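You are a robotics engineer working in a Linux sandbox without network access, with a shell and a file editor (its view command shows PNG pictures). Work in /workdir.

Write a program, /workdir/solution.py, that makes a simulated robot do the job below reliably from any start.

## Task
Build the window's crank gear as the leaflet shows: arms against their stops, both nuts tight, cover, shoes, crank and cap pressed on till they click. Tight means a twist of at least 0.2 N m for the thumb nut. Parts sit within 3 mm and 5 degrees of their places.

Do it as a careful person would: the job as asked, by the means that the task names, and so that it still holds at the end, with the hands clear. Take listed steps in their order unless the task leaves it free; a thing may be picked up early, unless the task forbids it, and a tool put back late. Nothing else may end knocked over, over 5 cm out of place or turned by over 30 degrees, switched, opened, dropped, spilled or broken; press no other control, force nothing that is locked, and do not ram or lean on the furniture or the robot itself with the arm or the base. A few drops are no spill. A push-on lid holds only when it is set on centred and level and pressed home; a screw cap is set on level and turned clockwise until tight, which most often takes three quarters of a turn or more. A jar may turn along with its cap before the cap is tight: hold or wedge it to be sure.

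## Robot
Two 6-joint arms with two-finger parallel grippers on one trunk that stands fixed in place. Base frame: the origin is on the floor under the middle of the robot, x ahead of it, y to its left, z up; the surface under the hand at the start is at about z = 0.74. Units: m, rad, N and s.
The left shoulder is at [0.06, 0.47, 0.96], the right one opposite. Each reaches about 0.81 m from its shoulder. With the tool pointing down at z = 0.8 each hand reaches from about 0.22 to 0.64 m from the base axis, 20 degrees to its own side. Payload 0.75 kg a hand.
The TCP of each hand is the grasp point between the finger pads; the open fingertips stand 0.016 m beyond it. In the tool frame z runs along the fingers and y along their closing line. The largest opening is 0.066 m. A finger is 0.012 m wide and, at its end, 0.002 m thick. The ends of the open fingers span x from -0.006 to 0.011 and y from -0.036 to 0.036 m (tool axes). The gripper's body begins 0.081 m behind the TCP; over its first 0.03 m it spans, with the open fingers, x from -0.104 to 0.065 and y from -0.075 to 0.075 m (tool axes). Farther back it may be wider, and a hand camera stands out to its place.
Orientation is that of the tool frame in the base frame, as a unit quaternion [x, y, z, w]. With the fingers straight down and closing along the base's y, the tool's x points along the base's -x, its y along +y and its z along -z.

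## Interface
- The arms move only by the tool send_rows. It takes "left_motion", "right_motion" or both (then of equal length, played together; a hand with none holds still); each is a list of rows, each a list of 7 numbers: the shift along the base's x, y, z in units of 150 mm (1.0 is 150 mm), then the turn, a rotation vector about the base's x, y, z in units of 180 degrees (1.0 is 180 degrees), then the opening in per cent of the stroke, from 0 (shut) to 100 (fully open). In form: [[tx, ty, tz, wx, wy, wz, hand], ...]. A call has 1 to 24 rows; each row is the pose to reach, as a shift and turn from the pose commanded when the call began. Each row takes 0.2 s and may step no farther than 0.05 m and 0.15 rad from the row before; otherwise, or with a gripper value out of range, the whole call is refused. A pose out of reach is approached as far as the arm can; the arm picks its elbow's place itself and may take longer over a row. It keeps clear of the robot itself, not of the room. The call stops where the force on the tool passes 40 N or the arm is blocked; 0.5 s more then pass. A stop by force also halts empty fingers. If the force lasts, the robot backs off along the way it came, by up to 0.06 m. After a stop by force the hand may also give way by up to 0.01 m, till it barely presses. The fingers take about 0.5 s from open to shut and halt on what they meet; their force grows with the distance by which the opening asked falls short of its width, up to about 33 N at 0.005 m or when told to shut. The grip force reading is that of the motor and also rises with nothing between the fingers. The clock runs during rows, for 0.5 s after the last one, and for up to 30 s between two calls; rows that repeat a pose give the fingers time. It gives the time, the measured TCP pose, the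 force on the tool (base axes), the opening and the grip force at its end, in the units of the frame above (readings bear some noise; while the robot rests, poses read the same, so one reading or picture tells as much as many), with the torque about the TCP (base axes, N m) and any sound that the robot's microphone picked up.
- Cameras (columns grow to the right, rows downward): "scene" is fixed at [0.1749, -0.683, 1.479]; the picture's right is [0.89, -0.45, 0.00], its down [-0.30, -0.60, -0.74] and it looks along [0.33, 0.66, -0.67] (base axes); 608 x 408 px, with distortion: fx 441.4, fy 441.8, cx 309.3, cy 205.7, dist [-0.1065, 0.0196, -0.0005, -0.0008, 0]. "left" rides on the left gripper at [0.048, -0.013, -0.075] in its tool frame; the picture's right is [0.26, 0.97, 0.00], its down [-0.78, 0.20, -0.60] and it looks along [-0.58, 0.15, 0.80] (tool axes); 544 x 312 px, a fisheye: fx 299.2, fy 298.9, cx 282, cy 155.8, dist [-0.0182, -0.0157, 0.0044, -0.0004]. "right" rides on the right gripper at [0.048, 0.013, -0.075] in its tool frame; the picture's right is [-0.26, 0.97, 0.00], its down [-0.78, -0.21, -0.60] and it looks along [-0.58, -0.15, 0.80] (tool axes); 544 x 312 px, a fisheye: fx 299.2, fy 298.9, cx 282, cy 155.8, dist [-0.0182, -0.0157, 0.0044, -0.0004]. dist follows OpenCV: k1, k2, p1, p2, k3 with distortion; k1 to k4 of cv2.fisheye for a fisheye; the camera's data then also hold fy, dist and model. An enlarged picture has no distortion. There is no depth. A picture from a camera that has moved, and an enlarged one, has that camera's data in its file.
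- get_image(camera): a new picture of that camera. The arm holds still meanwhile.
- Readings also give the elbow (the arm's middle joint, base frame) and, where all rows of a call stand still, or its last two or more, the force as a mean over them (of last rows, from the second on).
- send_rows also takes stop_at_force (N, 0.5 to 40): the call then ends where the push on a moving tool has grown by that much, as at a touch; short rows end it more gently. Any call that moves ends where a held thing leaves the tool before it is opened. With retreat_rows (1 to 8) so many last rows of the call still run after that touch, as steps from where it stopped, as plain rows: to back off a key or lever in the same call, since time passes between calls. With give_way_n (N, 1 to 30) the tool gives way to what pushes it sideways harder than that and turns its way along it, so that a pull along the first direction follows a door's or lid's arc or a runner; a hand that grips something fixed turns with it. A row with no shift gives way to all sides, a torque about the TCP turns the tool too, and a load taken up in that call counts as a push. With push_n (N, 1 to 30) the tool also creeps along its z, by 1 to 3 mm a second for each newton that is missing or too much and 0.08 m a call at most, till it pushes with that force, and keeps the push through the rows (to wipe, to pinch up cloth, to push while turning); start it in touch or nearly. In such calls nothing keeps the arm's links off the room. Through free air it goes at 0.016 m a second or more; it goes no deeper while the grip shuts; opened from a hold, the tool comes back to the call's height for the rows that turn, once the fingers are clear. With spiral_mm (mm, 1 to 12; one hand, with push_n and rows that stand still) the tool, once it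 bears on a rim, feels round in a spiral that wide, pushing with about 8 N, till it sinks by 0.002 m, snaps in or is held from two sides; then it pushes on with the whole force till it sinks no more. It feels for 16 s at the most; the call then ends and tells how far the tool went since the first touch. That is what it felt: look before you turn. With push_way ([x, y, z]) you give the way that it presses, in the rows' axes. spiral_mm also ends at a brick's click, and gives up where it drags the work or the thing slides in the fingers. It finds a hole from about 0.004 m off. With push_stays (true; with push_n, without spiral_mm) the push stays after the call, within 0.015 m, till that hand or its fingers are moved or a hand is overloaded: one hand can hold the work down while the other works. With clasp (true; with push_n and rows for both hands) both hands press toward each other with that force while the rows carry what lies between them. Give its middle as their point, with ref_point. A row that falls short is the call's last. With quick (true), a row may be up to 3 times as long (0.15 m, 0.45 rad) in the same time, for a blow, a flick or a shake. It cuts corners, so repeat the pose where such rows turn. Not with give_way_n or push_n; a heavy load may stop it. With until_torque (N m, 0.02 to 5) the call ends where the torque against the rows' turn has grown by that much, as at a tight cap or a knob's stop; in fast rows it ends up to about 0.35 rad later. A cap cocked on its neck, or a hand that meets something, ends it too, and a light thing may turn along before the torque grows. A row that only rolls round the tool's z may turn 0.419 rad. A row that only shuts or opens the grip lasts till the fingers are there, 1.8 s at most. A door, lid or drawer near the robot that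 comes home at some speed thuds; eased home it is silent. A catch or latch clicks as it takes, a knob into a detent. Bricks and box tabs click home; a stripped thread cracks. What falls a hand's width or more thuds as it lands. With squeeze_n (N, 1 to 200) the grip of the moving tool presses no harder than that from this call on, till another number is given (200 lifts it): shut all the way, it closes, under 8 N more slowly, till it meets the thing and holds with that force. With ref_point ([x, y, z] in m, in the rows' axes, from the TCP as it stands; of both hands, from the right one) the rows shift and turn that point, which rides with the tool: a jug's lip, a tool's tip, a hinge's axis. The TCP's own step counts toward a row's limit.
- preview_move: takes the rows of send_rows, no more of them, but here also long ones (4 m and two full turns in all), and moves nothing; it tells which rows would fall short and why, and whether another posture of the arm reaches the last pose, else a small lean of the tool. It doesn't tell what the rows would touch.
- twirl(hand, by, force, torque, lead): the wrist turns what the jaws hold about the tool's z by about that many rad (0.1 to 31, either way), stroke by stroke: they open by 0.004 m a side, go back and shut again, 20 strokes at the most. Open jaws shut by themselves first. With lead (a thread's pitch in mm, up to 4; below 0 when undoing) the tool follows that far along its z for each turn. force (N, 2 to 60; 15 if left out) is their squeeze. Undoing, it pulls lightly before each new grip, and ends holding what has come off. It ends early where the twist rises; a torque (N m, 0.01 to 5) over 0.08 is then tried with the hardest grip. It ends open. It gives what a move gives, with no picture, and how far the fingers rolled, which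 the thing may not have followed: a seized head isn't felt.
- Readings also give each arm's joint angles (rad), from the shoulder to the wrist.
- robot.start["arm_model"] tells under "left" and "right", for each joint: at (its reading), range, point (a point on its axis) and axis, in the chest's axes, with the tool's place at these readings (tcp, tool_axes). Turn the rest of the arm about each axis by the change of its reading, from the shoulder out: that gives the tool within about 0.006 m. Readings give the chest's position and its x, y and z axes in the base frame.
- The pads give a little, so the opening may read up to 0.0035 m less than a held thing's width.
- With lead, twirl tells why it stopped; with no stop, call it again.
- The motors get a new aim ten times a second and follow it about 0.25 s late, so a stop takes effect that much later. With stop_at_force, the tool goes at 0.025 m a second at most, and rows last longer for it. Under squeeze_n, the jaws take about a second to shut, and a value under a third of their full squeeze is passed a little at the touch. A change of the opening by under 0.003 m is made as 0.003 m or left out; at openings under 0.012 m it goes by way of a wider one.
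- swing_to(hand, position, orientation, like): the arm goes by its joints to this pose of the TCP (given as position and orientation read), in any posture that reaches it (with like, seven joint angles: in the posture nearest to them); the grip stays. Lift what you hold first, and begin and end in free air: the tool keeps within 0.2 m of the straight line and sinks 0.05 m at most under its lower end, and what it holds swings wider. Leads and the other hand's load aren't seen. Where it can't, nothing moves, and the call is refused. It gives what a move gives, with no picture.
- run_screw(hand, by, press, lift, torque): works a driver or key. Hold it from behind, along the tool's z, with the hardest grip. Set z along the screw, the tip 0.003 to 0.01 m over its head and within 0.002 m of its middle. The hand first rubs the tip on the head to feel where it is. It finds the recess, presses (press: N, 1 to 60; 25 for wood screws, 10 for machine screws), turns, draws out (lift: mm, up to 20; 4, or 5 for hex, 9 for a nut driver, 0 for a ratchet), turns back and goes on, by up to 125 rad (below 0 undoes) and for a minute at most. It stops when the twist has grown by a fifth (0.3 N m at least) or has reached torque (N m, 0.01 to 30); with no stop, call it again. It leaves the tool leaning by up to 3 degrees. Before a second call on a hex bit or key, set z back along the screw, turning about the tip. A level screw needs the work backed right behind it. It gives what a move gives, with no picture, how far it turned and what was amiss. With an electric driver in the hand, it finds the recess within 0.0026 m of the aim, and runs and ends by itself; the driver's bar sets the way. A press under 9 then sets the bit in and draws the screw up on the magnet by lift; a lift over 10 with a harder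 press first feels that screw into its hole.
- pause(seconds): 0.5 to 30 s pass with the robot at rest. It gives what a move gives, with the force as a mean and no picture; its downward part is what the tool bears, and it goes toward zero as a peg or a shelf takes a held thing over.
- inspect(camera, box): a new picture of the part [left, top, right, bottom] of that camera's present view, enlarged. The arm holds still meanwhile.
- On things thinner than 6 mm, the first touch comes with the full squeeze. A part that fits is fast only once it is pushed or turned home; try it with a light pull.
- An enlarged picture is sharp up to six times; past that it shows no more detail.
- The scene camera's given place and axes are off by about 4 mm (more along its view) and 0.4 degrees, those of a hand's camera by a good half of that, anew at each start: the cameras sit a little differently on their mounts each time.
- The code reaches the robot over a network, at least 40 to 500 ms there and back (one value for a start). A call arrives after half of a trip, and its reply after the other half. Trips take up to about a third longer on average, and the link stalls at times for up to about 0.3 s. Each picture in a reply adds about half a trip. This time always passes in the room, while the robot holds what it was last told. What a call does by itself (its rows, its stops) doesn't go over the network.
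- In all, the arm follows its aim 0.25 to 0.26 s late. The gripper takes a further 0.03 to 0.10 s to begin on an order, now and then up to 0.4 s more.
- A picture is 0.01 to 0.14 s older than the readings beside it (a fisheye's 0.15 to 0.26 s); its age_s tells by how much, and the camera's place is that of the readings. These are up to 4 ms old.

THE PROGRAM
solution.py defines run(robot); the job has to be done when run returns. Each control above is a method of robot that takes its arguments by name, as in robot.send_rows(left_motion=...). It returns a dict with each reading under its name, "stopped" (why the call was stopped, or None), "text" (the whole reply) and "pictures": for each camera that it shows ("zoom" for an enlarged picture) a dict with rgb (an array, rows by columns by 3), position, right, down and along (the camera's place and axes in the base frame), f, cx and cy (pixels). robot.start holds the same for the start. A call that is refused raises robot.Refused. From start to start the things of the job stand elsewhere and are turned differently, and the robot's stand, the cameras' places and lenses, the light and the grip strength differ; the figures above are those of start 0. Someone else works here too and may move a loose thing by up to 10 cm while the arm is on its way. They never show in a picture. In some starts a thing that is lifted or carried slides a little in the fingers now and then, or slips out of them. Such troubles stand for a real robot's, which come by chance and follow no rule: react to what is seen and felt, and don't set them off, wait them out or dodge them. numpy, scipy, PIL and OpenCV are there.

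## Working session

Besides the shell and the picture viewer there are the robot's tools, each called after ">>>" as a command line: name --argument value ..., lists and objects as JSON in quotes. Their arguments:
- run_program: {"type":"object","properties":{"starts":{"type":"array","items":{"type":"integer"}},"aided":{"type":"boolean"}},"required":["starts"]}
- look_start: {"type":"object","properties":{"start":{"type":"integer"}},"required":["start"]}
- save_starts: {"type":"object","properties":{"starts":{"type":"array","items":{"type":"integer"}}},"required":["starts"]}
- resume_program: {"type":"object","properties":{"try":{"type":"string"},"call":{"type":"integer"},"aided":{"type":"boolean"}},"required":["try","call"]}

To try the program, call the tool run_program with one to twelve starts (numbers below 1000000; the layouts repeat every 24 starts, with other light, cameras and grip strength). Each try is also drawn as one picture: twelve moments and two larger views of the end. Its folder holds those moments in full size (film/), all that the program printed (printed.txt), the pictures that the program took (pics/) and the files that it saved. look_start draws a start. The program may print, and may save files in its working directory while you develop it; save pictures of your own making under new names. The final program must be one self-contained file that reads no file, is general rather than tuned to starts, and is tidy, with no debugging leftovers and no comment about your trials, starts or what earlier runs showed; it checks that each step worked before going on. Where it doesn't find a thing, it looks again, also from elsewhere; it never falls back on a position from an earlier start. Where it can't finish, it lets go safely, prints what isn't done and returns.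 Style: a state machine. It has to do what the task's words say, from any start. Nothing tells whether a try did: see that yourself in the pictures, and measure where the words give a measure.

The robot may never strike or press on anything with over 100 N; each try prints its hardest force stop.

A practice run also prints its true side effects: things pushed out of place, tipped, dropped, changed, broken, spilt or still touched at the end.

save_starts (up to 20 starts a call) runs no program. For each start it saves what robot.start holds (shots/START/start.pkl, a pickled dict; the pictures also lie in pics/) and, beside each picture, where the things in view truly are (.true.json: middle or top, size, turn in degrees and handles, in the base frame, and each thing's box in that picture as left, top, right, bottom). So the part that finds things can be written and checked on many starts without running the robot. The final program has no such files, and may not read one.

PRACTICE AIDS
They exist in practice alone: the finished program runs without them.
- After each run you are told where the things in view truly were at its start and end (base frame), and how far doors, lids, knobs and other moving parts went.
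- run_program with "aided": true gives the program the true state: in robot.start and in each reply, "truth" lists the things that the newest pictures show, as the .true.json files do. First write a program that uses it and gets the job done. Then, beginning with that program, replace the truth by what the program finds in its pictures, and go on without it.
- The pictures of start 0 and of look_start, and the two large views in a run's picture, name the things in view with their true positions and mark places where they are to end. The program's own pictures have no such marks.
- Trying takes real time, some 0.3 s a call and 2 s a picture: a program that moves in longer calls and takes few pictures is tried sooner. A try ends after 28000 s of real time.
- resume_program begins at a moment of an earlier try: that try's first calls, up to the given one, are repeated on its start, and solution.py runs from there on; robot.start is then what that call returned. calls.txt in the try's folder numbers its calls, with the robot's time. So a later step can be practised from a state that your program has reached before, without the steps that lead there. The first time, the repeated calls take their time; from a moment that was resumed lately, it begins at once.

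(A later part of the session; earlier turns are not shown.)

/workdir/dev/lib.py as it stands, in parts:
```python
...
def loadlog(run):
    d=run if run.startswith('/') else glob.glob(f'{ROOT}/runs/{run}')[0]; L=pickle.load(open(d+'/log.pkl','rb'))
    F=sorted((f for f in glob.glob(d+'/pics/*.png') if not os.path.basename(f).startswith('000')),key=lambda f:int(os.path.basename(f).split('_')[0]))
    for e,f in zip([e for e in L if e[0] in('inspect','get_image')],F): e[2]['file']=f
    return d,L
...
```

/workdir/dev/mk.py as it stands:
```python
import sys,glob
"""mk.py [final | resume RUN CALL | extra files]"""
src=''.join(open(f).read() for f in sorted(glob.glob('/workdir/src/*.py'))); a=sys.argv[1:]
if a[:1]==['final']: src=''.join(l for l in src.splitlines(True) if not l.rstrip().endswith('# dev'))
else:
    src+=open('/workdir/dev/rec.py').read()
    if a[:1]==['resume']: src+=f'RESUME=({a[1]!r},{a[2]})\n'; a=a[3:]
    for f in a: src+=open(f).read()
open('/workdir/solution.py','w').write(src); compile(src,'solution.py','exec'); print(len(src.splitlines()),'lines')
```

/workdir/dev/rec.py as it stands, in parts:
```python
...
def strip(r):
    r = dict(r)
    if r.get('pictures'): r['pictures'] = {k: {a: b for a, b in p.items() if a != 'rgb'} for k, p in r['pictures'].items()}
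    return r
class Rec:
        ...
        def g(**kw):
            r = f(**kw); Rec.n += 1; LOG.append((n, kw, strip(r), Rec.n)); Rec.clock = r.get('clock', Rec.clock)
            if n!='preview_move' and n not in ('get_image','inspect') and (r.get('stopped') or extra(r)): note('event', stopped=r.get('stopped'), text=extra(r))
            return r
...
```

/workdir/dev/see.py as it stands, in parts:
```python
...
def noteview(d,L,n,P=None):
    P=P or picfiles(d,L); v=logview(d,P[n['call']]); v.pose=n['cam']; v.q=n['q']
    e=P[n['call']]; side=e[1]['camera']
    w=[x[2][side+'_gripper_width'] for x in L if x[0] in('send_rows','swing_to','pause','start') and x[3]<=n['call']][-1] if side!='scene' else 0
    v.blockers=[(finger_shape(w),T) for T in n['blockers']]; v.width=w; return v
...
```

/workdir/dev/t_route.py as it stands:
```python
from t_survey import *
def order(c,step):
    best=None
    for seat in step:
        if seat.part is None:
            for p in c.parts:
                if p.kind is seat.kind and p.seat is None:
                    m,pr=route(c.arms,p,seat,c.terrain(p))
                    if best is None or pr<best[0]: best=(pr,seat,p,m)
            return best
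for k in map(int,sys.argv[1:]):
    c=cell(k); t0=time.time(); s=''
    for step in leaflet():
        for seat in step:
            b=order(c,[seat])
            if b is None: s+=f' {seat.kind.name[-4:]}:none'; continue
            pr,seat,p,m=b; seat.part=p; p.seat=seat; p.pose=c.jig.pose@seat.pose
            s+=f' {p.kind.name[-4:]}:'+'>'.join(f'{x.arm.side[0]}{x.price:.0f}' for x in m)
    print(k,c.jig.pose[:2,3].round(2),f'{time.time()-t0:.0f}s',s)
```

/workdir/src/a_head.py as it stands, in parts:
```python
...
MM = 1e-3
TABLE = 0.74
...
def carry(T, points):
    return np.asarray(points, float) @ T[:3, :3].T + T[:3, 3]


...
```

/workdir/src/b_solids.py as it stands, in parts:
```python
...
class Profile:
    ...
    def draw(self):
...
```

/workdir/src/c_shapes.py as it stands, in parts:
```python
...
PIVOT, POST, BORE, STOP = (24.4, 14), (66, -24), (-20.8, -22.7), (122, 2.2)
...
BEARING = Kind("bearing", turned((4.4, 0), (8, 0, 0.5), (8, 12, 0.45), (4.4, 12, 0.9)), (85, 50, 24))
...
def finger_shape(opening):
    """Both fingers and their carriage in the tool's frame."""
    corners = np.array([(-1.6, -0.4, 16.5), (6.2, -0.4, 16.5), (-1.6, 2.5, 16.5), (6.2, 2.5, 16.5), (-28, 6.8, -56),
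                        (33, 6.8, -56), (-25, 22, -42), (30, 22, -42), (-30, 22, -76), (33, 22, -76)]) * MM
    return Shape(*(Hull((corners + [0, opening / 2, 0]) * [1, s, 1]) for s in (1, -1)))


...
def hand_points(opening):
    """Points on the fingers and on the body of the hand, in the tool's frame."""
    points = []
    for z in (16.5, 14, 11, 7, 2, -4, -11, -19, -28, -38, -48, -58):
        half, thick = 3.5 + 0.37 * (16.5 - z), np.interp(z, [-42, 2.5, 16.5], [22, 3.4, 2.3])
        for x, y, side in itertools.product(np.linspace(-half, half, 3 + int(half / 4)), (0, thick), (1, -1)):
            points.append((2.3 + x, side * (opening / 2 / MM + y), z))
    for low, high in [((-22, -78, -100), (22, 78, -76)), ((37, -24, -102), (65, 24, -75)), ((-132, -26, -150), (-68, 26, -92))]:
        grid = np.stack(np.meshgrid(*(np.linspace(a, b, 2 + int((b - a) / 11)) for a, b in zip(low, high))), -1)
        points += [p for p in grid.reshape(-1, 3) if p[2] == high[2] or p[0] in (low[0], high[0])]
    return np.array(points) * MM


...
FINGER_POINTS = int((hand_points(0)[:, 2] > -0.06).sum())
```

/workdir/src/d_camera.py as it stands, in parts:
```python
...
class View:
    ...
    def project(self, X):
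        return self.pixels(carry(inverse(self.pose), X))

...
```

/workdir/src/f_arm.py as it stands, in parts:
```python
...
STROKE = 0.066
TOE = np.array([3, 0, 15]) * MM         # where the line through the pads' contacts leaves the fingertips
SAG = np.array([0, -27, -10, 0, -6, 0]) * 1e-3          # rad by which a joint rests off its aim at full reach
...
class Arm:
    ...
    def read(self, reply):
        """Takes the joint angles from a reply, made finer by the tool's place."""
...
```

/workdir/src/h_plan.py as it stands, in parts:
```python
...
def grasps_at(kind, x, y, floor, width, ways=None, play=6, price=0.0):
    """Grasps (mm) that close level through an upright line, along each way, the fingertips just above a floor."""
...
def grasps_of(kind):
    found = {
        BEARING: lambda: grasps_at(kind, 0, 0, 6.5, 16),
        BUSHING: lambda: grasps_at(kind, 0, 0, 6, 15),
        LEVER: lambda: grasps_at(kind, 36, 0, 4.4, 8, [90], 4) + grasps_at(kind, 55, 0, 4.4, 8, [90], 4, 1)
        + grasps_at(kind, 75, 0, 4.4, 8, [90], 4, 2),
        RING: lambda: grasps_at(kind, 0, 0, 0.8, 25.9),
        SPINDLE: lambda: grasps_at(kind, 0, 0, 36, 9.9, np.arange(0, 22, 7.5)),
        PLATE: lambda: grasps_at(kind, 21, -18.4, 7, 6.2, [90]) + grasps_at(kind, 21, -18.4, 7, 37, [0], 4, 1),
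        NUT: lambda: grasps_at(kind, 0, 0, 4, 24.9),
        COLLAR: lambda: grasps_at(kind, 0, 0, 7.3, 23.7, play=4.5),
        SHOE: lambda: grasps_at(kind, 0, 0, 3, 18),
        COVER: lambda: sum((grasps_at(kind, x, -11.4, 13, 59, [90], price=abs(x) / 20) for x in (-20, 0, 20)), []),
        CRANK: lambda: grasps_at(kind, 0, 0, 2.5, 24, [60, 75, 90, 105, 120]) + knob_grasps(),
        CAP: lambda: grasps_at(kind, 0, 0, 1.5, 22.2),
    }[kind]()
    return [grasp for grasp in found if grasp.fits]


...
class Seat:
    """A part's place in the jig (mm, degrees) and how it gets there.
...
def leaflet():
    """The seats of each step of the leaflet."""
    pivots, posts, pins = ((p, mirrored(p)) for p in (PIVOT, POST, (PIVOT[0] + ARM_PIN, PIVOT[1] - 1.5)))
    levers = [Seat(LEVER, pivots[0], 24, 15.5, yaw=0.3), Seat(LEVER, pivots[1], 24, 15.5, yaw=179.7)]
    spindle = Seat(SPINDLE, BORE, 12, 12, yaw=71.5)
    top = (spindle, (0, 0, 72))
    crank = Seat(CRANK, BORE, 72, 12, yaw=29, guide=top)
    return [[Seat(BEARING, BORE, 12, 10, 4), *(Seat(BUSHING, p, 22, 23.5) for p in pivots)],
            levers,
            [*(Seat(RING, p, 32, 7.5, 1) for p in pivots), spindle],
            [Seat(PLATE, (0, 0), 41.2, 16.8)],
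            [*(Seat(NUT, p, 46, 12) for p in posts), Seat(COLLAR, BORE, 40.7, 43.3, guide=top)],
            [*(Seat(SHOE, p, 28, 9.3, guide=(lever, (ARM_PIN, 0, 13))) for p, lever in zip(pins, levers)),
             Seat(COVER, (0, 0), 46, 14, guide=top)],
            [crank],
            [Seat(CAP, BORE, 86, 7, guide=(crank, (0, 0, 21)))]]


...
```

```bash
cd /workdir && cut -c1-170 runs/018_start0/notes.txt | head -90
```

```text
18 14s survey n=17
18 @choose
28 72s spot score=0.80 twist=[1.3 -1.7 -0.0 0.9 -0.3 -0.0] misfit=0.52 flip=False
28 72s ===== kind=bearing moves=[('right', 1.3)] lean=40.00
30 75s take score=0.80 twist=[0.2 0.5 0.5 -0.2 0.5 0.0] swell=3.8m
32 78s take score=0.79 twist=[-0.3 -0.1 1.2 -0.9 1.1 0.0] swell=-1.8m
37 85s take score=0.80 twist=[-0.0 0.3 0.9 -1.9 0.6 0.0] swell=4.9m
37 85s landed miss=[-0.2 0.6 0.4]
38 87s closed width=[14.8] want=16.0m moved=[-0.1 -0.9 -1.0 -1.0 -4.9 1.4]
40 89s study score=0.81 twist=[0.2 -0.2 0.1 -1.3 -4.2 -0.0] lscore=0.80 width=[14.8]
40 @fit
42 92s sight score=0.78 twist=[0.5 0.0 0.7 -1.4 -3.4 -0.9] count=500
42 92s study score=0.79 lscore=0.78 width=[14.8]
44 95s sight score=0.78 twist=[-0.1 0.3 0.2 -1.3 0.1 0.0] count=500
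44 95s study score=0.76 lscore=0.77 width=[14.8]
49 104s peck spot=[0.0 0.0] was=[-1.2 -0.4 0.8] now=[0.1 -0.9 -1.0] force=[-3.7 -3.0 4.2]
50 106s peck spot=[0.0 0.0] was=[0.1 -0.9 -1.0] now=[1.0 -1.4 -2.7] force=[-8.3 -6.5 4.0]
50 106s down planned=5.5m off=[0.0 0.0 7.3 0.1 -4.4 0.8] force=[-8.3 -6.5 4.0]
51 107s down planned=2.0m off=[1.2 0.4 7.0 3.5 -3.7 3.8] force=[-13.0 -10.4 10.9]
52 107s sight score=0.73 twist=[-0.2 0.1 0.1 -3.9 -4.8 0.7] count=394
52 107s study score=0.70 lscore=0.70 width=[14.8]
57 118s peck spot=[0.0 0.0] was=[-1.0 0.5 0.3] now=[0.7 -2.0 -0.4] force=[-1.9 0.2 2.5]
58 120s peck spot=[0.0 0.0] was=[0.7 -2.0 -0.4] now=[0.7 -1.2 -2.8] force=[-6.4 -4.2 5.0]
58 120s down planned=5.5m off=[0.0 0.0 7.2 2.8 -2.3 -6.5] force=[-6.4 -4.2 5.0]
59 122s down planned=2.0m off=[1.3 0.3 7.1 5.6 -3.3 -2.3] force=[-9.5 -5.9 7.1]
60 122s sight score=0.72 twist=[-0.0 -0.0 -0.1 -1.0 -1.6 -0.6] count=398
60 122s study score=0.72 lscore=0.72 width=[14.8]
65 132s peck spot=[0.0 0.0] was=[-0.5 -1.9 1.5] now=[0.5 -0.9 0.2] force=[-1.6 -1.6 3.8]
66 134s peck spot=[0.0 0.0] was=[0.5 -0.9 0.2] now=[0.7 -1.6 -2.1] force=[-4.4 -4.7 3.8]
67 136s peck spot=[0.0 0.0] was=[0.7 -1.6 -2.1] now=[2.2 -0.6 -2.8] force=[-6.6 -5.5 5.2]
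67 136s down planned=5.0m off=[0.0 0.0 7.2 -0.6 -4.9 1.9] force=[-6.6 -5.5 5.2]
68 138s down planned=1.5m off=[0.6 -0.1 7.1 3.5 -0.6 4.7] force=[-10.6 -9.5 9.8]
69 138s sight score=0.74 twist=[-0.2 0.1 -0.1 -1.0 -0.7 -0.2] count=397
69 138s study score=0.69 lscore=0.74 width=[14.8]
74 148s peck spot=[0.0 0.0] was=[0.3 0.0 1.3] now=[-0.0 0.0 -0.9] force=[-4.8 -2.6 4.2]
75 150s peck spot=[0.0 0.0] was=[-0.0 0.0 -0.9] now=[1.3 -1.3 -2.4] force=[-6.2 -5.4 3.0]
75 150s down planned=5.5m off=[0.0 0.0 7.6 -2.1 -3.9 3.4] force=[-6.2 -5.4 3.0]
76 152s down planned=2.0m off=[1.7 0.2 7.2 3.8 -0.6 0.3] force=[-11.6 -8.6 9.8]
77 152s sight score=0.74 twist=[0.2 0.1 0.1 -0.5 -1.0 -0.3] count=402
77 152s study score=0.67 lscore=0.74 width=[14.8]
82 162s peck spot=[0.0 0.0] was=[-0.6 -0.3 1.0] now=[-0.1 -0.7 -0.6] force=[-3.7 -1.5 4.3]
83 164s peck spot=[0.0 0.0] was=[-0.1 -0.7 -0.6] now=[1.4 -0.5 -2.7] force=[-3.5 -2.0 3.3]
83 164s down planned=5.5m off=[0.0 0.0 7.3 7.1 -1.8 2.0] force=[-3.5 -2.0 3.3]
84 165s down planned=2.0m off=[1.4 -0.3 7.2 10.4 -3.6 2.7] force=[-10.5 -7.3 7.0]
85 165s sight score=0.74 twist=[-0.2 0.1 0.1 0.5 1.0 -1.3] count=403
85 165s study score=0.65 lscore=0.72 width=[14.8]
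90 176s peck spot=[0.0 0.0] was=[-1.4 -0.6 0.5] now=[-0.4 -1.6 -0.6] force=[-7.8 -6.1 3.0]
91 178s peck spot=[0.0 0.0] was=[-0.4 -1.6 -0.6] now=[1.7 -1.4 -2.5] force=[-4.0 -3.6 2.9]
91 178s down planned=5.5m off=[0.0 0.0 7.5 1.0 -3.9 -1.9] force=[-4.0 -3.6 2.9]
92 179s down planned=2.0m off=[1.1 0.6 7.2 7.1 -1.9 1.5] force=[-9.4 -7.4 7.6]
93 179s sight score=0.74 twist=[0.1 0.0 0.0 -0.6 -0.5 0.4] count=404
93 179s study score=0.65 lscore=0.72 width=[14.8]
98 190s peck spot=[0.0 0.0] was=[-0.4 -0.8 1.5] now=[-0.3 -0.9 -0.6] force=[-5.4 -2.6 3.3]
99 192s peck spot=[0.0 0.0] was=[-0.3 -0.9 -0.6] now=[0.6 -1.0 -2.9] force=[-3.9 -3.5 3.5]
99 192s down planned=5.5m off=[0.0 0.0 7.1 2.4 -0.1 -3.2] force=[-3.9 -3.5 3.5]
100 194s down planned=2.0m off=[2.1 0.2 7.2 10.6 0.3 -3.1] force=[-7.8 -4.3 6.9]
101 194s sight score=0.75 twist=[-0.2 0.0 -0.0 0.3 0.5 -0.8] count=403
101 194s study score=0.66 lscore=0.72 width=[14.8]
106 204s peck spot=[0.0 0.0] was=[-0.7 -0.4 0.2] now=[-0.2 -3.0 -0.3] force=[-3.7 -1.0 3.0]
107 206s peck spot=[0.0 0.0] was=[-0.2 -3.0 -0.3] now=[0.9 -1.6 -2.5] force=[-5.4 -3.2 2.7]
107 206s down planned=5.5m off=[0.0 0.0 7.5 6.4 0.5 -9.1] force=[-5.4 -3.2 2.7]
108 208s down planned=2.0m off=[1.8 0.5 7.1 10.4 0.1 -6.1] force=[-9.8 -7.4 7.5]
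109 208s sight score=0.75 twist=[-0.1 -0.1 -0.2 -0.2 0.1 -0.0] count=399
109 208s study score=0.65 lscore=0.72 width=[14.8]
114 218s peck spot=[0.0 0.0] was=[-0.7 -0.8 -0.0] now=[0.5 -1.6 -0.5] force=[-1.6 -1.3 3.7]
115 220s peck spot=[0.0 0.0] was=[0.5 -1.6 -0.5] now=[1.1 -1.5 -2.6] force=[-6.0 -4.9 2.3]
115 220s down planned=5.5m off=[0.0 0.0 7.4 2.6 -8.8 -1.0] force=[-6.0 -4.9 2.3]
116 222s down planned=2.0m off=[1.9 0.5 7.4 7.9 -5.6 -1.4] force=[-10.4 -8.2 8.0]
117 222s sight score=0.75 twist=[0.1 0.2 0.3 0.2 -0.3 0.2] count=404
117 222s study score=0.65 lscore=0.72 width=[14.8]
122 232s peck spot=[0.0 0.0] was=[-0.3 -0.2 0.9] now=[-0.1 -0.8 -1.1] force=[-5.9 -2.9 4.1]
123 234s peck spot=[0.0 0.0] was=[-0.1 -0.8 -1.1] now=[1.3 -0.7 -3.0] force=[-7.4 -3.7 4.0]
123 234s down planned=5.5m off=[0.0 0.0 7.0 7.4 1.2 -5.0] force=[-7.4 -3.7 4.0]
124 236s down planned=2.0m off=[1.6 -0.1 6.9 10.8 1.7 -1.1] force=[-10.2 -7.1 10.0]
125 236s sight score=0.75 twist=[0.2 -0.1 -0.1 -0.2 -0.2 -0.1] count=403
125 236s study score=0.65 lscore=0.73 width=[14.8]
125 236s SETBACK text=the bearing does not go in
144 250s survey n=16
144 @choose
144 250s SETBACK text=no bearing is to be seen
157 250s survey n=16
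157 @choose
157 250s SETBACK text=no bearing is to be seen
170 250s survey n=16
170 @choose
170 250s SETBACK text=no bearing is to be seen
```

```bash
cd /workdir && grep -v -E " (take|study|spot|sight) " runs/018_start4/notes.txt | cut -c1-170  | head -150
```

```text
20 12s survey n=17
20 @choose
30 67s ===== kind=bearing moves=[('right', 0.1)] lean=17.00
39 80s landed miss=[-0.8 -0.7 0.5]
40 82s closed width=[14.5] want=16.0m moved=[-0.1 0.2 -0.1 2.0 -1.5 -2.2]
42 @fit
51 97s peck spot=[0.0 0.0] was=[-0.6 1.4 0.9] now=[0.9 0.2 0.6] force=[-1.6 -1.0 5.4]
52 99s peck spot=[0.0 0.0] was=[0.9 0.2 0.6] now=[1.3 0.3 0.6] force=[-6.9 -5.7 9.0]
53 100s peck spot=[0.0 0.0] was=[1.3 0.3 0.6] now=[1.9 0.5 0.9] force=[-13.0 -9.8 9.1]
59 110s peck spot=[-0.2 0.0] was=[-1.0 -1.0 0.6] now=[0.2 -0.6 -0.1] force=[-2.2 -1.1 5.3]
60 112s peck spot=[-0.2 0.0] was=[0.2 -0.6 -0.1] now=[0.4 -0.0 -4.1] force=[-5.0 -3.7 2.2]
60 112s down planned=5.5m off=[0.0 0.0 5.9 -2.1 -3.5 4.9] force=[-5.0 -3.7 2.2]
61 113s down planned=2.0m off=[0.3 0.1 5.6 -0.1 -3.1 3.7] force=[-11.6 -8.2 7.4]
62 @fasten
66 118s check score=0.69 twist=[0.1 -0.4 -0.1 0.7 3.7 0.0]
66 @choose
68 122s ===== kind=bushing moves=[('right', 1.1)] lean=17.00
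77 133s landed miss=[-3.4 1.5 3.4]
82 140s landed miss=[-1.2 -0.7 -1.4]
83 142s closed width=[13.6] want=15.0m moved=[-0.0 0.8 1.1 1.3 -1.0 0.9]
85 @fit
94 157s peck spot=[0.0 0.0] was=[0.5 0.5 1.9] now=[0.4 0.0 -2.3] force=[-0.9 0.5 2.9]
94 157s down planned=21.0m off=[0.0 0.0 21.2 3.6 -1.4 -3.4] force=[-0.9 0.5 2.9]
95 159s down planned=17.5m off=[0.9 0.2 18.2 5.9 -0.9 -0.1] force=[-6.6 -3.6 2.6]
96 161s down planned=14.0m off=[0.6 -0.9 14.1 7.1 -4.0 -3.7] force=[-5.3 -2.8 1.7]
97 162s down planned=10.5m off=[0.5 -0.6 12.3 5.4 -3.5 -4.0] force=[-5.6 -3.7 3.8]
98 164s down planned=7.0m off=[0.5 -0.8 7.9 4.8 -2.7 -4.1] force=[-4.3 -3.5 4.0]
99 165s down planned=3.5m off=[1.0 -0.7 5.5 5.3 -3.3 -4.0] force=[-3.2 -1.9 3.5]
100 167s down planned=-0.0m off=[0.7 -0.5 1.9 4.3 -1.8 -3.6] force=[-3.3 -2.5 3.0]
101 168s down planned=-3.5m off=[0.8 -0.8 -0.7 4.4 -2.0 -3.9] force=[-1.4 -0.6 5.1]
102 170s down planned=-6.0m off=[1.2 -0.8 -0.7 5.4 -3.4 -3.9] force=[-2.9 -1.6 8.0]
103 @fasten
107 174s check score=0.47 twist=[-0.0 0.3 0.4 1.3 6.5 -0.0]
107 @choose
109 178s ===== kind=bushing moves=[('right', 1.2)] lean=24.00
118 190s landed miss=[-0.7 -0.5 0.8]
119 191s closed width=[12.9] want=15.0m moved=[0.2 -0.5 -0.4 -0.6 -1.9 -5.0]
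121 @fit
130 206s peck spot=[0.0 0.0] was=[-0.2 0.4 0.9] now=[0.4 0.2 -1.5] force=[-1.9 -0.5 2.4]
131 208s peck spot=[0.0 0.0] was=[0.4 0.2 -1.5] now=[1.4 -0.7 -2.8] force=[-2.6 -1.7 2.5]
131 208s down planned=19.0m off=[0.0 0.0 20.7 4.9 -3.6 -2.4] force=[-2.6 -1.7 2.5]
132 210s down planned=15.5m off=[-0.2 -0.0 16.5 2.1 -0.3 -2.4] force=[-8.5 -6.5 1.7]
133 212s down planned=12.0m off=[-0.2 0.0 12.9 3.1 -0.5 0.1] force=[-3.6 -1.7 2.3]
134 213s down planned=8.5m off=[-0.7 0.1 8.2 1.6 0.6 -3.0] force=[-7.8 -5.1 3.3]
135 215s down planned=5.0m off=[-0.3 0.2 5.9 0.6 -0.8 -1.5] force=[-1.7 0.3 3.5]
136 216s down planned=1.5m off=[-0.6 0.3 2.3 -0.1 0.2 -1.3] force=[0.3 0.3 3.1]
137 218s down planned=-2.0m off=[0.2 0.1 -0.3 2.5 -2.7 -1.3] force=[-0.2 0.6 4.7]
138 219s down planned=-5.5m off=[0.6 0.1 -0.4 4.0 -4.6 -1.3] force=[-9.9 -7.3 9.2]
139 @fasten
143 224s check score=0.59 twist=[0.3 -0.3 0.6 13.6 -8.2 -0.0]
143 @choose
145 228s ===== kind=toothed arm moves=[('right', 0.5)] lean=10.00
154 241s landed miss=[-0.6 -0.2 1.5]
159 248s landed miss=[0.0 -0.8 1.5]
164 257s landed miss=[-1.0 -1.0 1.7]
169 265s landed miss=[-0.7 -0.8 1.7]
170 267s closed width=[7.5] want=8.0m moved=[0.2 0.7 0.4 1.0 -4.6 -1.4]
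172 @fit
175 274s event stopped=stopped in row 1 (right hand): the held thing left the tool; the commanded pose is now the measured one text=['stopped in row 1 (right hand): the h
177 275s SETBACK text=the toothed arm slipped out of the fingers
198 288s survey n=16
198 @choose
200 301s ===== kind=toothed arm moves=[('right', 0.7)] lean=10.00
209 314s landed miss=[0.2 0.7 0.6]
210 315s closed width=[7.5] want=8.0m moved=[0.6 0.8 0.3 1.7 -3.8 -2.5]
212 @fit
221 332s peck spot=[0.0 0.0] was=[-1.5 -0.1 -1.8] now=[-1.4 -0.1 -1.9] force=[1.8 0.8 2.7]
222 333s peck spot=[0.0 0.0] was=[-1.4 -0.1 -1.9] now=[0.5 0.1 -4.3] force=[-10.5 -6.0 0.1]
222 333s down planned=11.0m off=[0.0 0.0 11.2 5.3 0.1 -1.0] force=[-10.5 -6.0 0.1]
223 335s down planned=7.5m off=[-0.1 0.6 9.5 3.8 2.8 -0.7] force=[-9.4 -6.3 0.4]
224 337s down planned=4.0m off=[1.0 -1.1 9.1 8.0 -5.5 -0.9] force=[6.3 1.6 6.8]
230 346s peck spot=[0.0 0.0] was=[-0.0 0.3 1.9] now=[0.6 -0.7 1.7] force=[3.9 0.7 5.1]
231 348s peck spot=[0.0 0.0] was=[0.6 -0.7 1.7] now=[0.7 -1.2 1.4] force=[-14.6 -9.7 5.9]
232 350s peck spot=[0.0 0.0] was=[0.7 -1.2 1.4] now=[0.6 -1.5 1.4] force=[-9.8 -7.6 6.0]
233 351s peck spot=[0.0 0.0] was=[0.6 -1.5 1.4] now=[0.6 -1.5 1.4] force=[-14.1 -10.2 5.1]
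234 352s peck spot=[0.0 0.0] was=[0.6 -1.5 1.4] now=[0.7 -1.8 1.2] force=[-14.8 -11.7 6.4]
240 362s peck spot=[-0.2 0.0] was=[0.1 -0.6 1.6] now=[0.3 -0.8 1.5] force=[-4.7 -4.4 4.8]
241 364s peck spot=[-0.2 0.0] was=[0.3 -0.8 1.5] now=[0.5 -1.5 1.4] force=[-13.2 -9.7 4.8]
242 365s peck spot=[-0.2 0.0] was=[0.5 -1.5 1.4] now=[0.5 -1.6 1.2] force=[-14.6 -9.2 5.4]
243 367s peck spot=[-0.2 0.0] was=[0.5 -1.6 1.2] now=[0.5 -1.7 1.2] force=[-15.3 -10.6 5.3]
244 368s peck spot=[-0.2 0.0] was=[0.5 -1.7 1.2] now=[0.6 -1.7 1.1] force=[-16.4 -12.0 5.1]
250 378s peck spot=[-0.5 0.0] was=[-0.4 -1.1 1.4] now=[-0.2 -1.7 0.9] force=[6.4 2.7 6.7]
251 380s peck spot=[-0.5 0.0] was=[-0.2 -1.7 0.9] now=[0.3 -1.7 0.9] force=[-14.7 -10.3 4.5]
252 381s peck spot=[-0.5 0.0] was=[0.3 -1.7 0.9] now=[0.3 -1.9 0.9] force=[-3.4 -3.0 5.5]
253 383s peck spot=[-0.5 0.0] was=[0.3 -1.9 0.9] now=[0.3 -1.9 0.8] force=[-10.9 -8.5 5.0]
254 384s peck spot=[-0.5 0.0] was=[0.3 -1.9 0.8] now=[0.4 -2.0 0.9] force=[-14.3 -10.9 4.9]
260 394s peck spot=[-0.5 0.0] was=[-0.6 -0.8 2.7] now=[-0.5 -0.6 1.3] force=[-9.6 -6.2 3.4]
261 395s peck spot=[-0.5 0.0] was=[-0.5 -0.6 1.3] now=[0.2 -1.3 1.1] force=[-13.7 -8.1 3.7]
262 397s peck spot=[-0.5 0.0] was=[0.2 -1.3 1.1] now=[0.3 -1.4 1.1] force=[-10.2 -6.6 3.6]
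263 398s peck spot=[-0.5 0.0] was=[0.3 -1.4 1.1] now=[0.3 -1.3 1.1] force=[-13.0 -9.1 3.3]
264 400s peck spot=[-0.5 0.0] was=[0.3 -1.3 1.1] now=[0.4 -1.5 0.9] force=[-14.6 -10.9 5.6]
270 409s peck spot=[-0.2 0.2] was=[-0.5 -1.2 1.0] now=[-0.2 -1.6 0.5] force=[5.4 1.8 5.9]
271 411s peck spot=[-0.2 0.2] was=[-0.2 -1.6 0.5] now=[-0.0 -1.6 0.7] force=[-13.8 -9.8 4.7]
272 412s peck spot=[-0.2 0.2] was=[-0.0 -1.6 0.7] now=[0.2 -1.5 0.7] force=[-6.3 -5.5 5.2]
273 414s peck spot=[-0.2 0.2] was=[0.2 -1.5 0.7] now=[0.3 -1.5 0.8] force=[-14.8 -10.3 5.6]
274 415s peck spot=[-0.2 0.2] was=[0.3 -1.5 0.8] now=[0.3 -1.6 0.6] force=[-15.0 -11.2 4.2]
280 425s peck spot=[-0.2 0.2] was=[-1.1 0.9 1.0] now=[-0.2 -0.2 1.2] force=[-2.5 -1.8 3.9]
281 427s peck spot=[-0.2 0.2] was=[-0.2 -0.2 1.2] now=[0.7 -1.5 1.1] force=[-10.5 -7.7 4.2]
282 428s peck spot=[-0.2 0.2] was=[0.7 -1.5 1.1] now=[0.6 -1.6 1.0] force=[-5.7 -4.2 4.9]
283 430s peck spot=[-0.2 0.2] was=[0.6 -1.6 1.0] now=[0.6 -1.6 0.9] force=[-13.0 -8.9 3.9]
284 431s peck spot=[-0.2 0.2] was=[0.6 -1.6 0.9] now=[0.7 -1.7 0.8] force=[-16.5 -11.4 4.7]
290 441s peck spot=[0.8 0.2] was=[0.6 -1.0 1.2] now=[0.7 -1.0 1.1] force=[-5.9 -4.1 3.5]
291 443s peck spot=[0.8 0.2] was=[0.7 -1.0 1.1] now=[0.8 -1.2 1.1] force=[-14.6 -9.9 3.7]
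292 444s peck spot=[0.8 0.2] was=[0.8 -1.2 1.1] now=[0.8 -1.4 1.1] force=[-15.4 -11.0 5.0]
293 446s peck spot=[0.8 0.2] was=[0.8 -1.4 1.1] now=[0.9 -1.6 1.0] force=[-11.4 -8.9 4.5]
294 447s peck spot=[0.8 0.2] was=[0.9 -1.6 1.0] now=[0.6 -1.4 0.8] force=[-17.1 -12.2 4.6]
300 457s peck spot=[0.8 0.2] was=[-0.5 -0.1 1.1] now=[-0.3 -0.3 1.0] force=[-3.8 -3.6 4.4]
301 459s peck spot=[0.8 0.2] was=[-0.3 -0.3 1.0] now=[0.5 -1.1 1.1] force=[-13.4 -9.6 4.7]
302 460s peck spot=[0.8 0.2] was=[0.5 -1.1 1.1] now=[0.5 -1.3 1.1] force=[-6.1 -4.8 7.0]
303 462s peck spot=[0.8 0.2] was=[0.5 -1.3 1.1] now=[0.6 -1.4 1.0] force=[-13.9 -11.9 5.7]
304 463s peck spot=[0.8 0.2] was=[0.6 -1.4 1.0] now=[0.6 -1.9 0.8] force=[-15.7 -11.9 6.9]
310 472s peck spot=[0.8 0.2] was=[1.0 -0.5 1.1] now=[1.0 -0.4 0.1] force=[5.4 2.7 5.1]
311 474s peck spot=[0.8 0.2] was=[1.0 -0.4 0.1] now=[0.9 -0.6 0.1] force=[-13.8 -9.7 1.6]
312 475s peck spot=[0.8 0.2] was=[0.9 -0.6 0.1] now=[0.9 -1.0 0.0] force=[-4.5 -5.2 4.4]
313 477s peck spot=[0.8 0.2] was=[0.9 -1.0 0.0] now=[0.9 -1.2 -0.1] force=[-16.2 -11.6 5.4]
314 478s peck spot=[0.8 0.2] was=[0.9 -1.2 -0.1] now=[1.0 -1.3 -0.2] force=[-16.0 -12.2 5.5]
315 478s SETBACK text=the toothed arm does not go in
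336 492s survey n=15
336 @choose
336 492s SETBACK text=no toothed arm is to be seen
351 492s survey n=15
351 @choose
351 492s SETBACK text=no toothed arm is to be seen
```

```bash
cd /workdir && sed -n '/^145 /,/^198 /p' runs/018_start4/notes.txt | grep -v landed | cut -c1-260 | tail -16; cd dev && python see.py 018_start0 52:study raw=2 s=5 w=600 h=500 c=2 && cp /tmp/m.png /tmp/m1.png; python see.py 018_start4 172:study 174:study 177:study s=2 w=0 c=2
```

```text
145 228s ===== kind=toothed arm moves=[('right', 0.5)] lean=10.00
147 232s take score=0.83 twist=[-0.3 -0.1 -0.6 -0.1 -0.6 1.4] swell=-0.5m
149 234s take score=0.71 twist=[-0.5 -0.3 -0.1 0.2 -2.0 0.7] swell=-1.8m
154 241s take score=0.65 twist=[-0.4 0.2 -1.0 3.4 -1.7 0.7] swell=0.1m
159 248s take score=0.62 twist=[-0.4 0.2 -1.0 2.5 0.6 0.4] swell=1.7m
164 257s take score=0.59 twist=[-0.4 0.3 -1.4 3.8 1.1 0.2] swell=3.3m
169 265s take score=0.58 twist=[-0.4 0.3 -1.4 4.1 2.7 0.3] swell=4.2m
170 267s closed width=[7.5] want=8.0m moved=[0.2 0.7 0.4 1.0 -4.6 -1.4]
172 269s study score=0.56 twist=[0.3 0.5 0.6 2.9 -2.3 -0.9] lscore=0.55 width=[7.5]
172 @fit
174 272s sight score=0.81 twist=[-0.6 -0.3 -0.4 -1.1 2.4 -0.5] count=500
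174 272s study score=0.61 lscore=0.64 width=[7.5]
175 274s event stopped=stopped in row 1 (right hand): the held thing left the tool; the commanded pose is now the measured one text=['stopped in row 1 (right hand): the held thing left the tool; the commanded pose is now the measured one']
177 275s sight score=0.77 twist=[0.4 -0.2 0.0 -0.5 -1.2 -0.1] count=370
177 275s SETBACK text=the toothed arm slipped out of the fingers
198 288s survey n=16Traceback (most recent call last):
  File "/workdir/dev/see.py", line 16, in <module>
    n=N[0][1]; v=noteview(d,L,n,P); items=[(KN[k].shape,T) for k,T in n['items']]
      ~^^^
IndexError: list index out of range
```

View /tmp/m1.png

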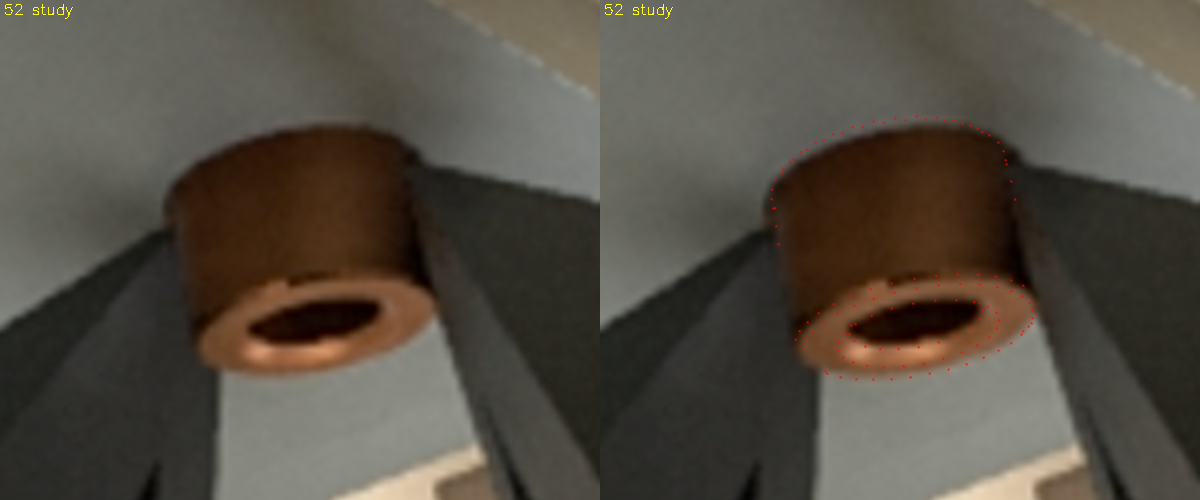

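```bash
cd /workdir/dev && cat > a_tmp.py <<'E'
from see import *
ims=[]
for run,call,tag in (('018_start0',37,'take'),('018_start0',40,'study'),('018_start0',52,'study')):
    d,L=loadlog(run); n=[e[1] for e in L if e[0]=='note' and e[1].get('call')==call and e[2]==tag][0]
    v=noteview(d,L,n); tool=v.pose@n['blockers'][0]; T=n['items'][0][1]
    s=5; im=draw(v,[(BEARING.shape,T)],s)
    P=finger_shape(v.width).solids
    X=carry(tool,hand_points(float(v.width))[:FINGER_POINTS])
    for u in v.project(X): cv2.circle(im,tuple(int(x) for x in (u+.5)*s),2,(0,255,0),-1)
    c=(v.project(carry(T,BEARING.shape.middle))*s); ims.append(cv2.getRectSubPix(im,(560,500),(float(c[0]),float(c[1]))))
    print(call,'finger low',(X[:,2].min()-TABLE)*1e3,'part foot',(T[2,3]-TABLE)*1e3, 'w',v.width)
cv2.imwrite('/tmp/m.png',np.hstack(ims))
E
python a_tmp.py
```

```text
37 finger low 7.606952975625747 part foot 0.8457568452759912 w 0.0281
40 finger low 22.3870262430379 part foot 16.62060447015601 w 0.0148
52 finger low 24.53812518921483 part foot 19.015989778759067 w 0.0148
```

View /tmp/m.png

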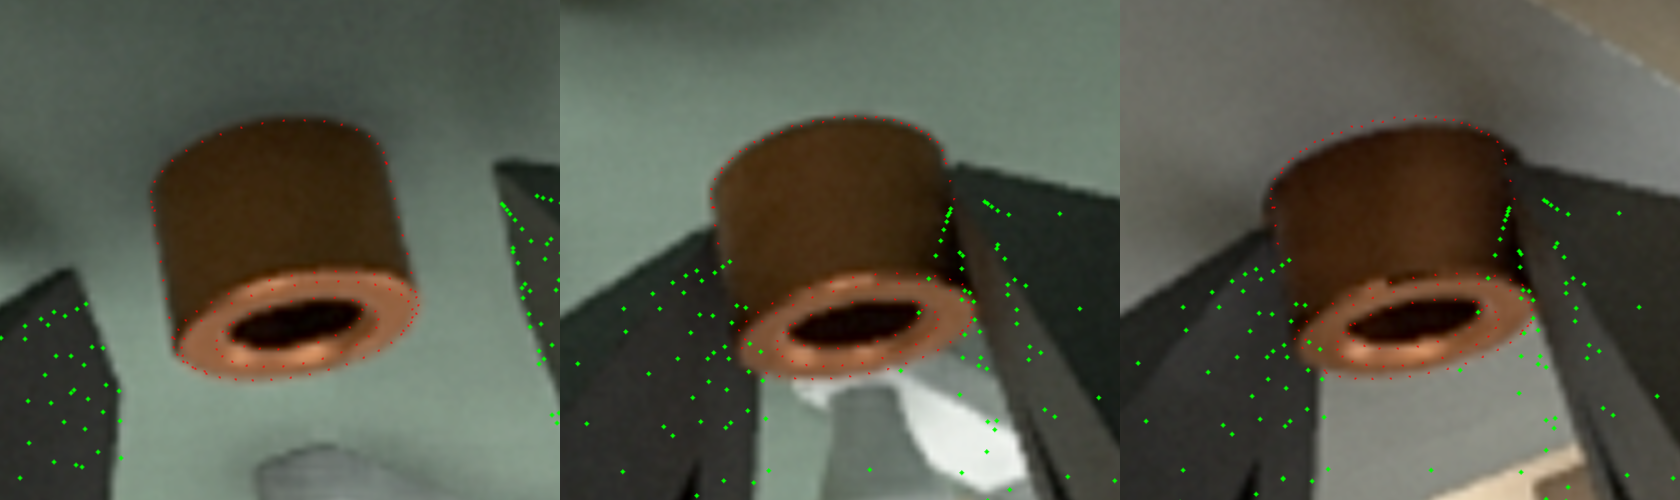

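```bash
cd /workdir && python - <<'E'
import re
def sub(f,a,b,n=1):
    s=open(f).read(); assert a in s,(f,a); open(f,'w').write(s.replace(a,b) if n==0 else s.replace(a,b,n))
sub('src/c_shapes.py','(6.2, -0.4, 16.5), (-1.6, 2.5, 16.5), (6.2, 2.5, 16.5)','(10.6, -0.4, 16.5), (-1.6, 2.5, 16.5), (10.6, 2.5, 16.5)')
sub('src/c_shapes.py','''        half, thick = 3.5 + 0.37 * (16.5 - z), np.interp(z, [-42, 2.5, 16.5], [22, 3.4, 2.3])
        for x, y, side in itertools.product(np.linspace(-half, half, 3 + int(half / 4)), (0, thick), (1, -1)):
            points.append((2.3 + x, side * (opening / 2 / MM + y), z))''','''        back, front, thick = (np.interp(z, [-56, -42, 2.5, 16.5], sizes)
                              for sizes in ([-28, -23, -6.3, -1.4], [33, 28, 11.5, 10.3], [22, 22, 3.4, 2.3]))
        for x, y, side in itertools.product(np.linspace(back, front, 3 + int((front - back) / 8)), (0, thick), (1, -1)):
            points.append((x, side * (opening / 2 / MM + y), z))''')
sub('src/f_arm.py','TOE = np.array([3, 0, 15]) * MM ','TOE = np.array([6, 0, 15]) * MM ')
sub('src/h_plan.py','grasps_at(kind, 0, 0, 6.5, 16)','grasps_at(kind, 0, 0, 5, 16)')
sub('src/h_plan.py','Seat(BEARING, BORE, 12, 10, 4)','Seat(BEARING, BORE, 12, 10, 5)')
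E
cat > dev/ed.py <<'E'
def sub(f,a,b,n=1):
    f='/workdir/src/'+f if '/' not in f else f
    s=open(f).read(); assert s.count(a)>=1,(f,a[:60]); assert n==0 or s.count(a)==1,('many',f,a[:60]); open(f,'w').write(s.replace(a,b))
E
cat > dev/brief.py <<'E'
"""brief.py RUN... : one line per carry"""
import sys,glob,re
for pat in sys.argv[1:]:
  for d in sorted(glob.glob(f'/workdir/runs/{pat}'),key=lambda s:int(s.split('start')[-1])):
    print('##',d.split('/')[-1]); line=''; last={}
    def flush():
        global line
        if line: print(line)
        line=''
    for l in open(d+'/notes.txt'):
        p=l.split()
        if len(p)<3: continue
        tag=p[2]; g=lambda k:(re.search(k+r'=(\[.*?\]|\S+)',l) or [0,''])[1]
        if tag=='=====': flush(); line=f"{p[0]} {p[1]} {l.split('kind=')[1].split(' moves')[0][-7:]} "+''.join(f'{a[0]}{b}' for a,b in re.findall(r"'(\w+)', ([\d.]+)",l))+f" L{g('lean')[:2]} "; prev=''
        elif tag=='landed': line+='.'
        elif tag=='peck':
            line+='p' if prev!='peck' else ''
        elif tag=='down': last=g('off').strip('[]').split()[2]
        elif tag=='check': line+=f" chk{g('score')}[{' '.join(g('twist').strip('[]').split()[2:])}]"
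        elif tag=='study' and 'SLID' in l: line+=' SLID'+g('SLID')
        elif tag in('SETBACK','EXC','event','survey','NOTE'): line+=f' <{p[0]} {tag} '+' '.join(p[3:]).replace('text=','').replace('stopped=','')[:(70 if tag!='EXC' else 600)]+'>'
        if prev=='down' and tag!='down' if 'prev' in dir() else 0: line+=f'v{last} '
        prev=tag
    flush()
E
cd dev; python t_route.py 0 4 2 3; cd ..; python dev/mk.py; python dev/brief.py '018*'
```

```text
0 [ 0.53 -0.03] 6s  ring:r1 hing:r1 hing:l2  arm:r1  arm:r1>l3 ring:r1 ring:l2 ndle:l3 late:r1  nut:r0  nut:l2 llar:l2 shoe:r1 shoe:r9>l1 over:r2 rank:l6 cap:l1
4 [ 0.54 -0.09] 3s  ring:r0 hing:r1 hing:r1  arm:r1  arm:r5 ring:r2 ring:r6 ndle:l2 late:r2  nut:r0  nut:r2 llar:r0 shoe:r1 shoe:r9 over:r1 rank:r2 cap:r1
2 [ 0.54 -0.04] 10s  ring:r1 hing:r1 hing:l3  arm:r1  arm:r1>l4 ring:r1 ring:r10 ndle:l1 late:r1  nut:r0  nut:l1 llar:l1 shoe:r1 shoe:r9>l1 over:r2 rank:l7>l4 cap:r1
3 [ 0.54 -0.03] 4s  ring:r0 hing:r1 hing:l2  arm:r2  arm:r1>l3 ring:r1 ring:none ndle:l1 late:r3  nut:r0  nut:l1 llar:l1 shoe:r1 shoe:r2>l1 over:r2 rank:l4>l5>l2 cap:none
1768 lines
## 018_start0
 <18 survey n=17>
28 72s bearing r1.3 L40 .pv7.0 pv7.1 pv7.1 pv7.2 pv7.2 pv7.2 pv7.2 pv7.1 pv7.4 pv6.9  <125 SETBACK the bearing does not go in> <144 survey n=16> <144 SETBACK no bearing is to be seen> <157 survey n=16> <157 SETBACK no bearing is to be seen> <170 survey n=16> <170 SETBACK no bearing is to be seen>
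## 018_start4
 <20 survey n=17>
30 67s bearing r0.1 L17 .ppv5.6  chk0.69[-0.1 0.7 3.7 0.0]
68 122s bushing r1.1 L17 ..pv-0.7  chk0.47[0.4 1.3 6.5 -0.0]
109 178s bushing r1.2 L24 .pv-0.4  chk0.59[0.6 13.6 -8.2 -0.0]
145 228s hed arm r0.5 L10 .... <175 event stopped in row 1 (right hand): the held thing left the tool; the comma> <177 SETBACK the toothed arm slipped out of the fingers> <198 survey n=16>
200 301s hed arm r0.7 L10 .pv9.1  SLID[-0.3 -0.9 1.4 47.5 37.4 -3.9]pppppppp SLID[0.2 0.4 -0.9 86.8 2.9 17.1]p <315 SETBACK the toothed arm does not go in> <336 survey n=15> <336 SETBACK no toothed arm is to be seen> <351 survey n=15> <351 SETBACK no toothed arm is to be seen>
```

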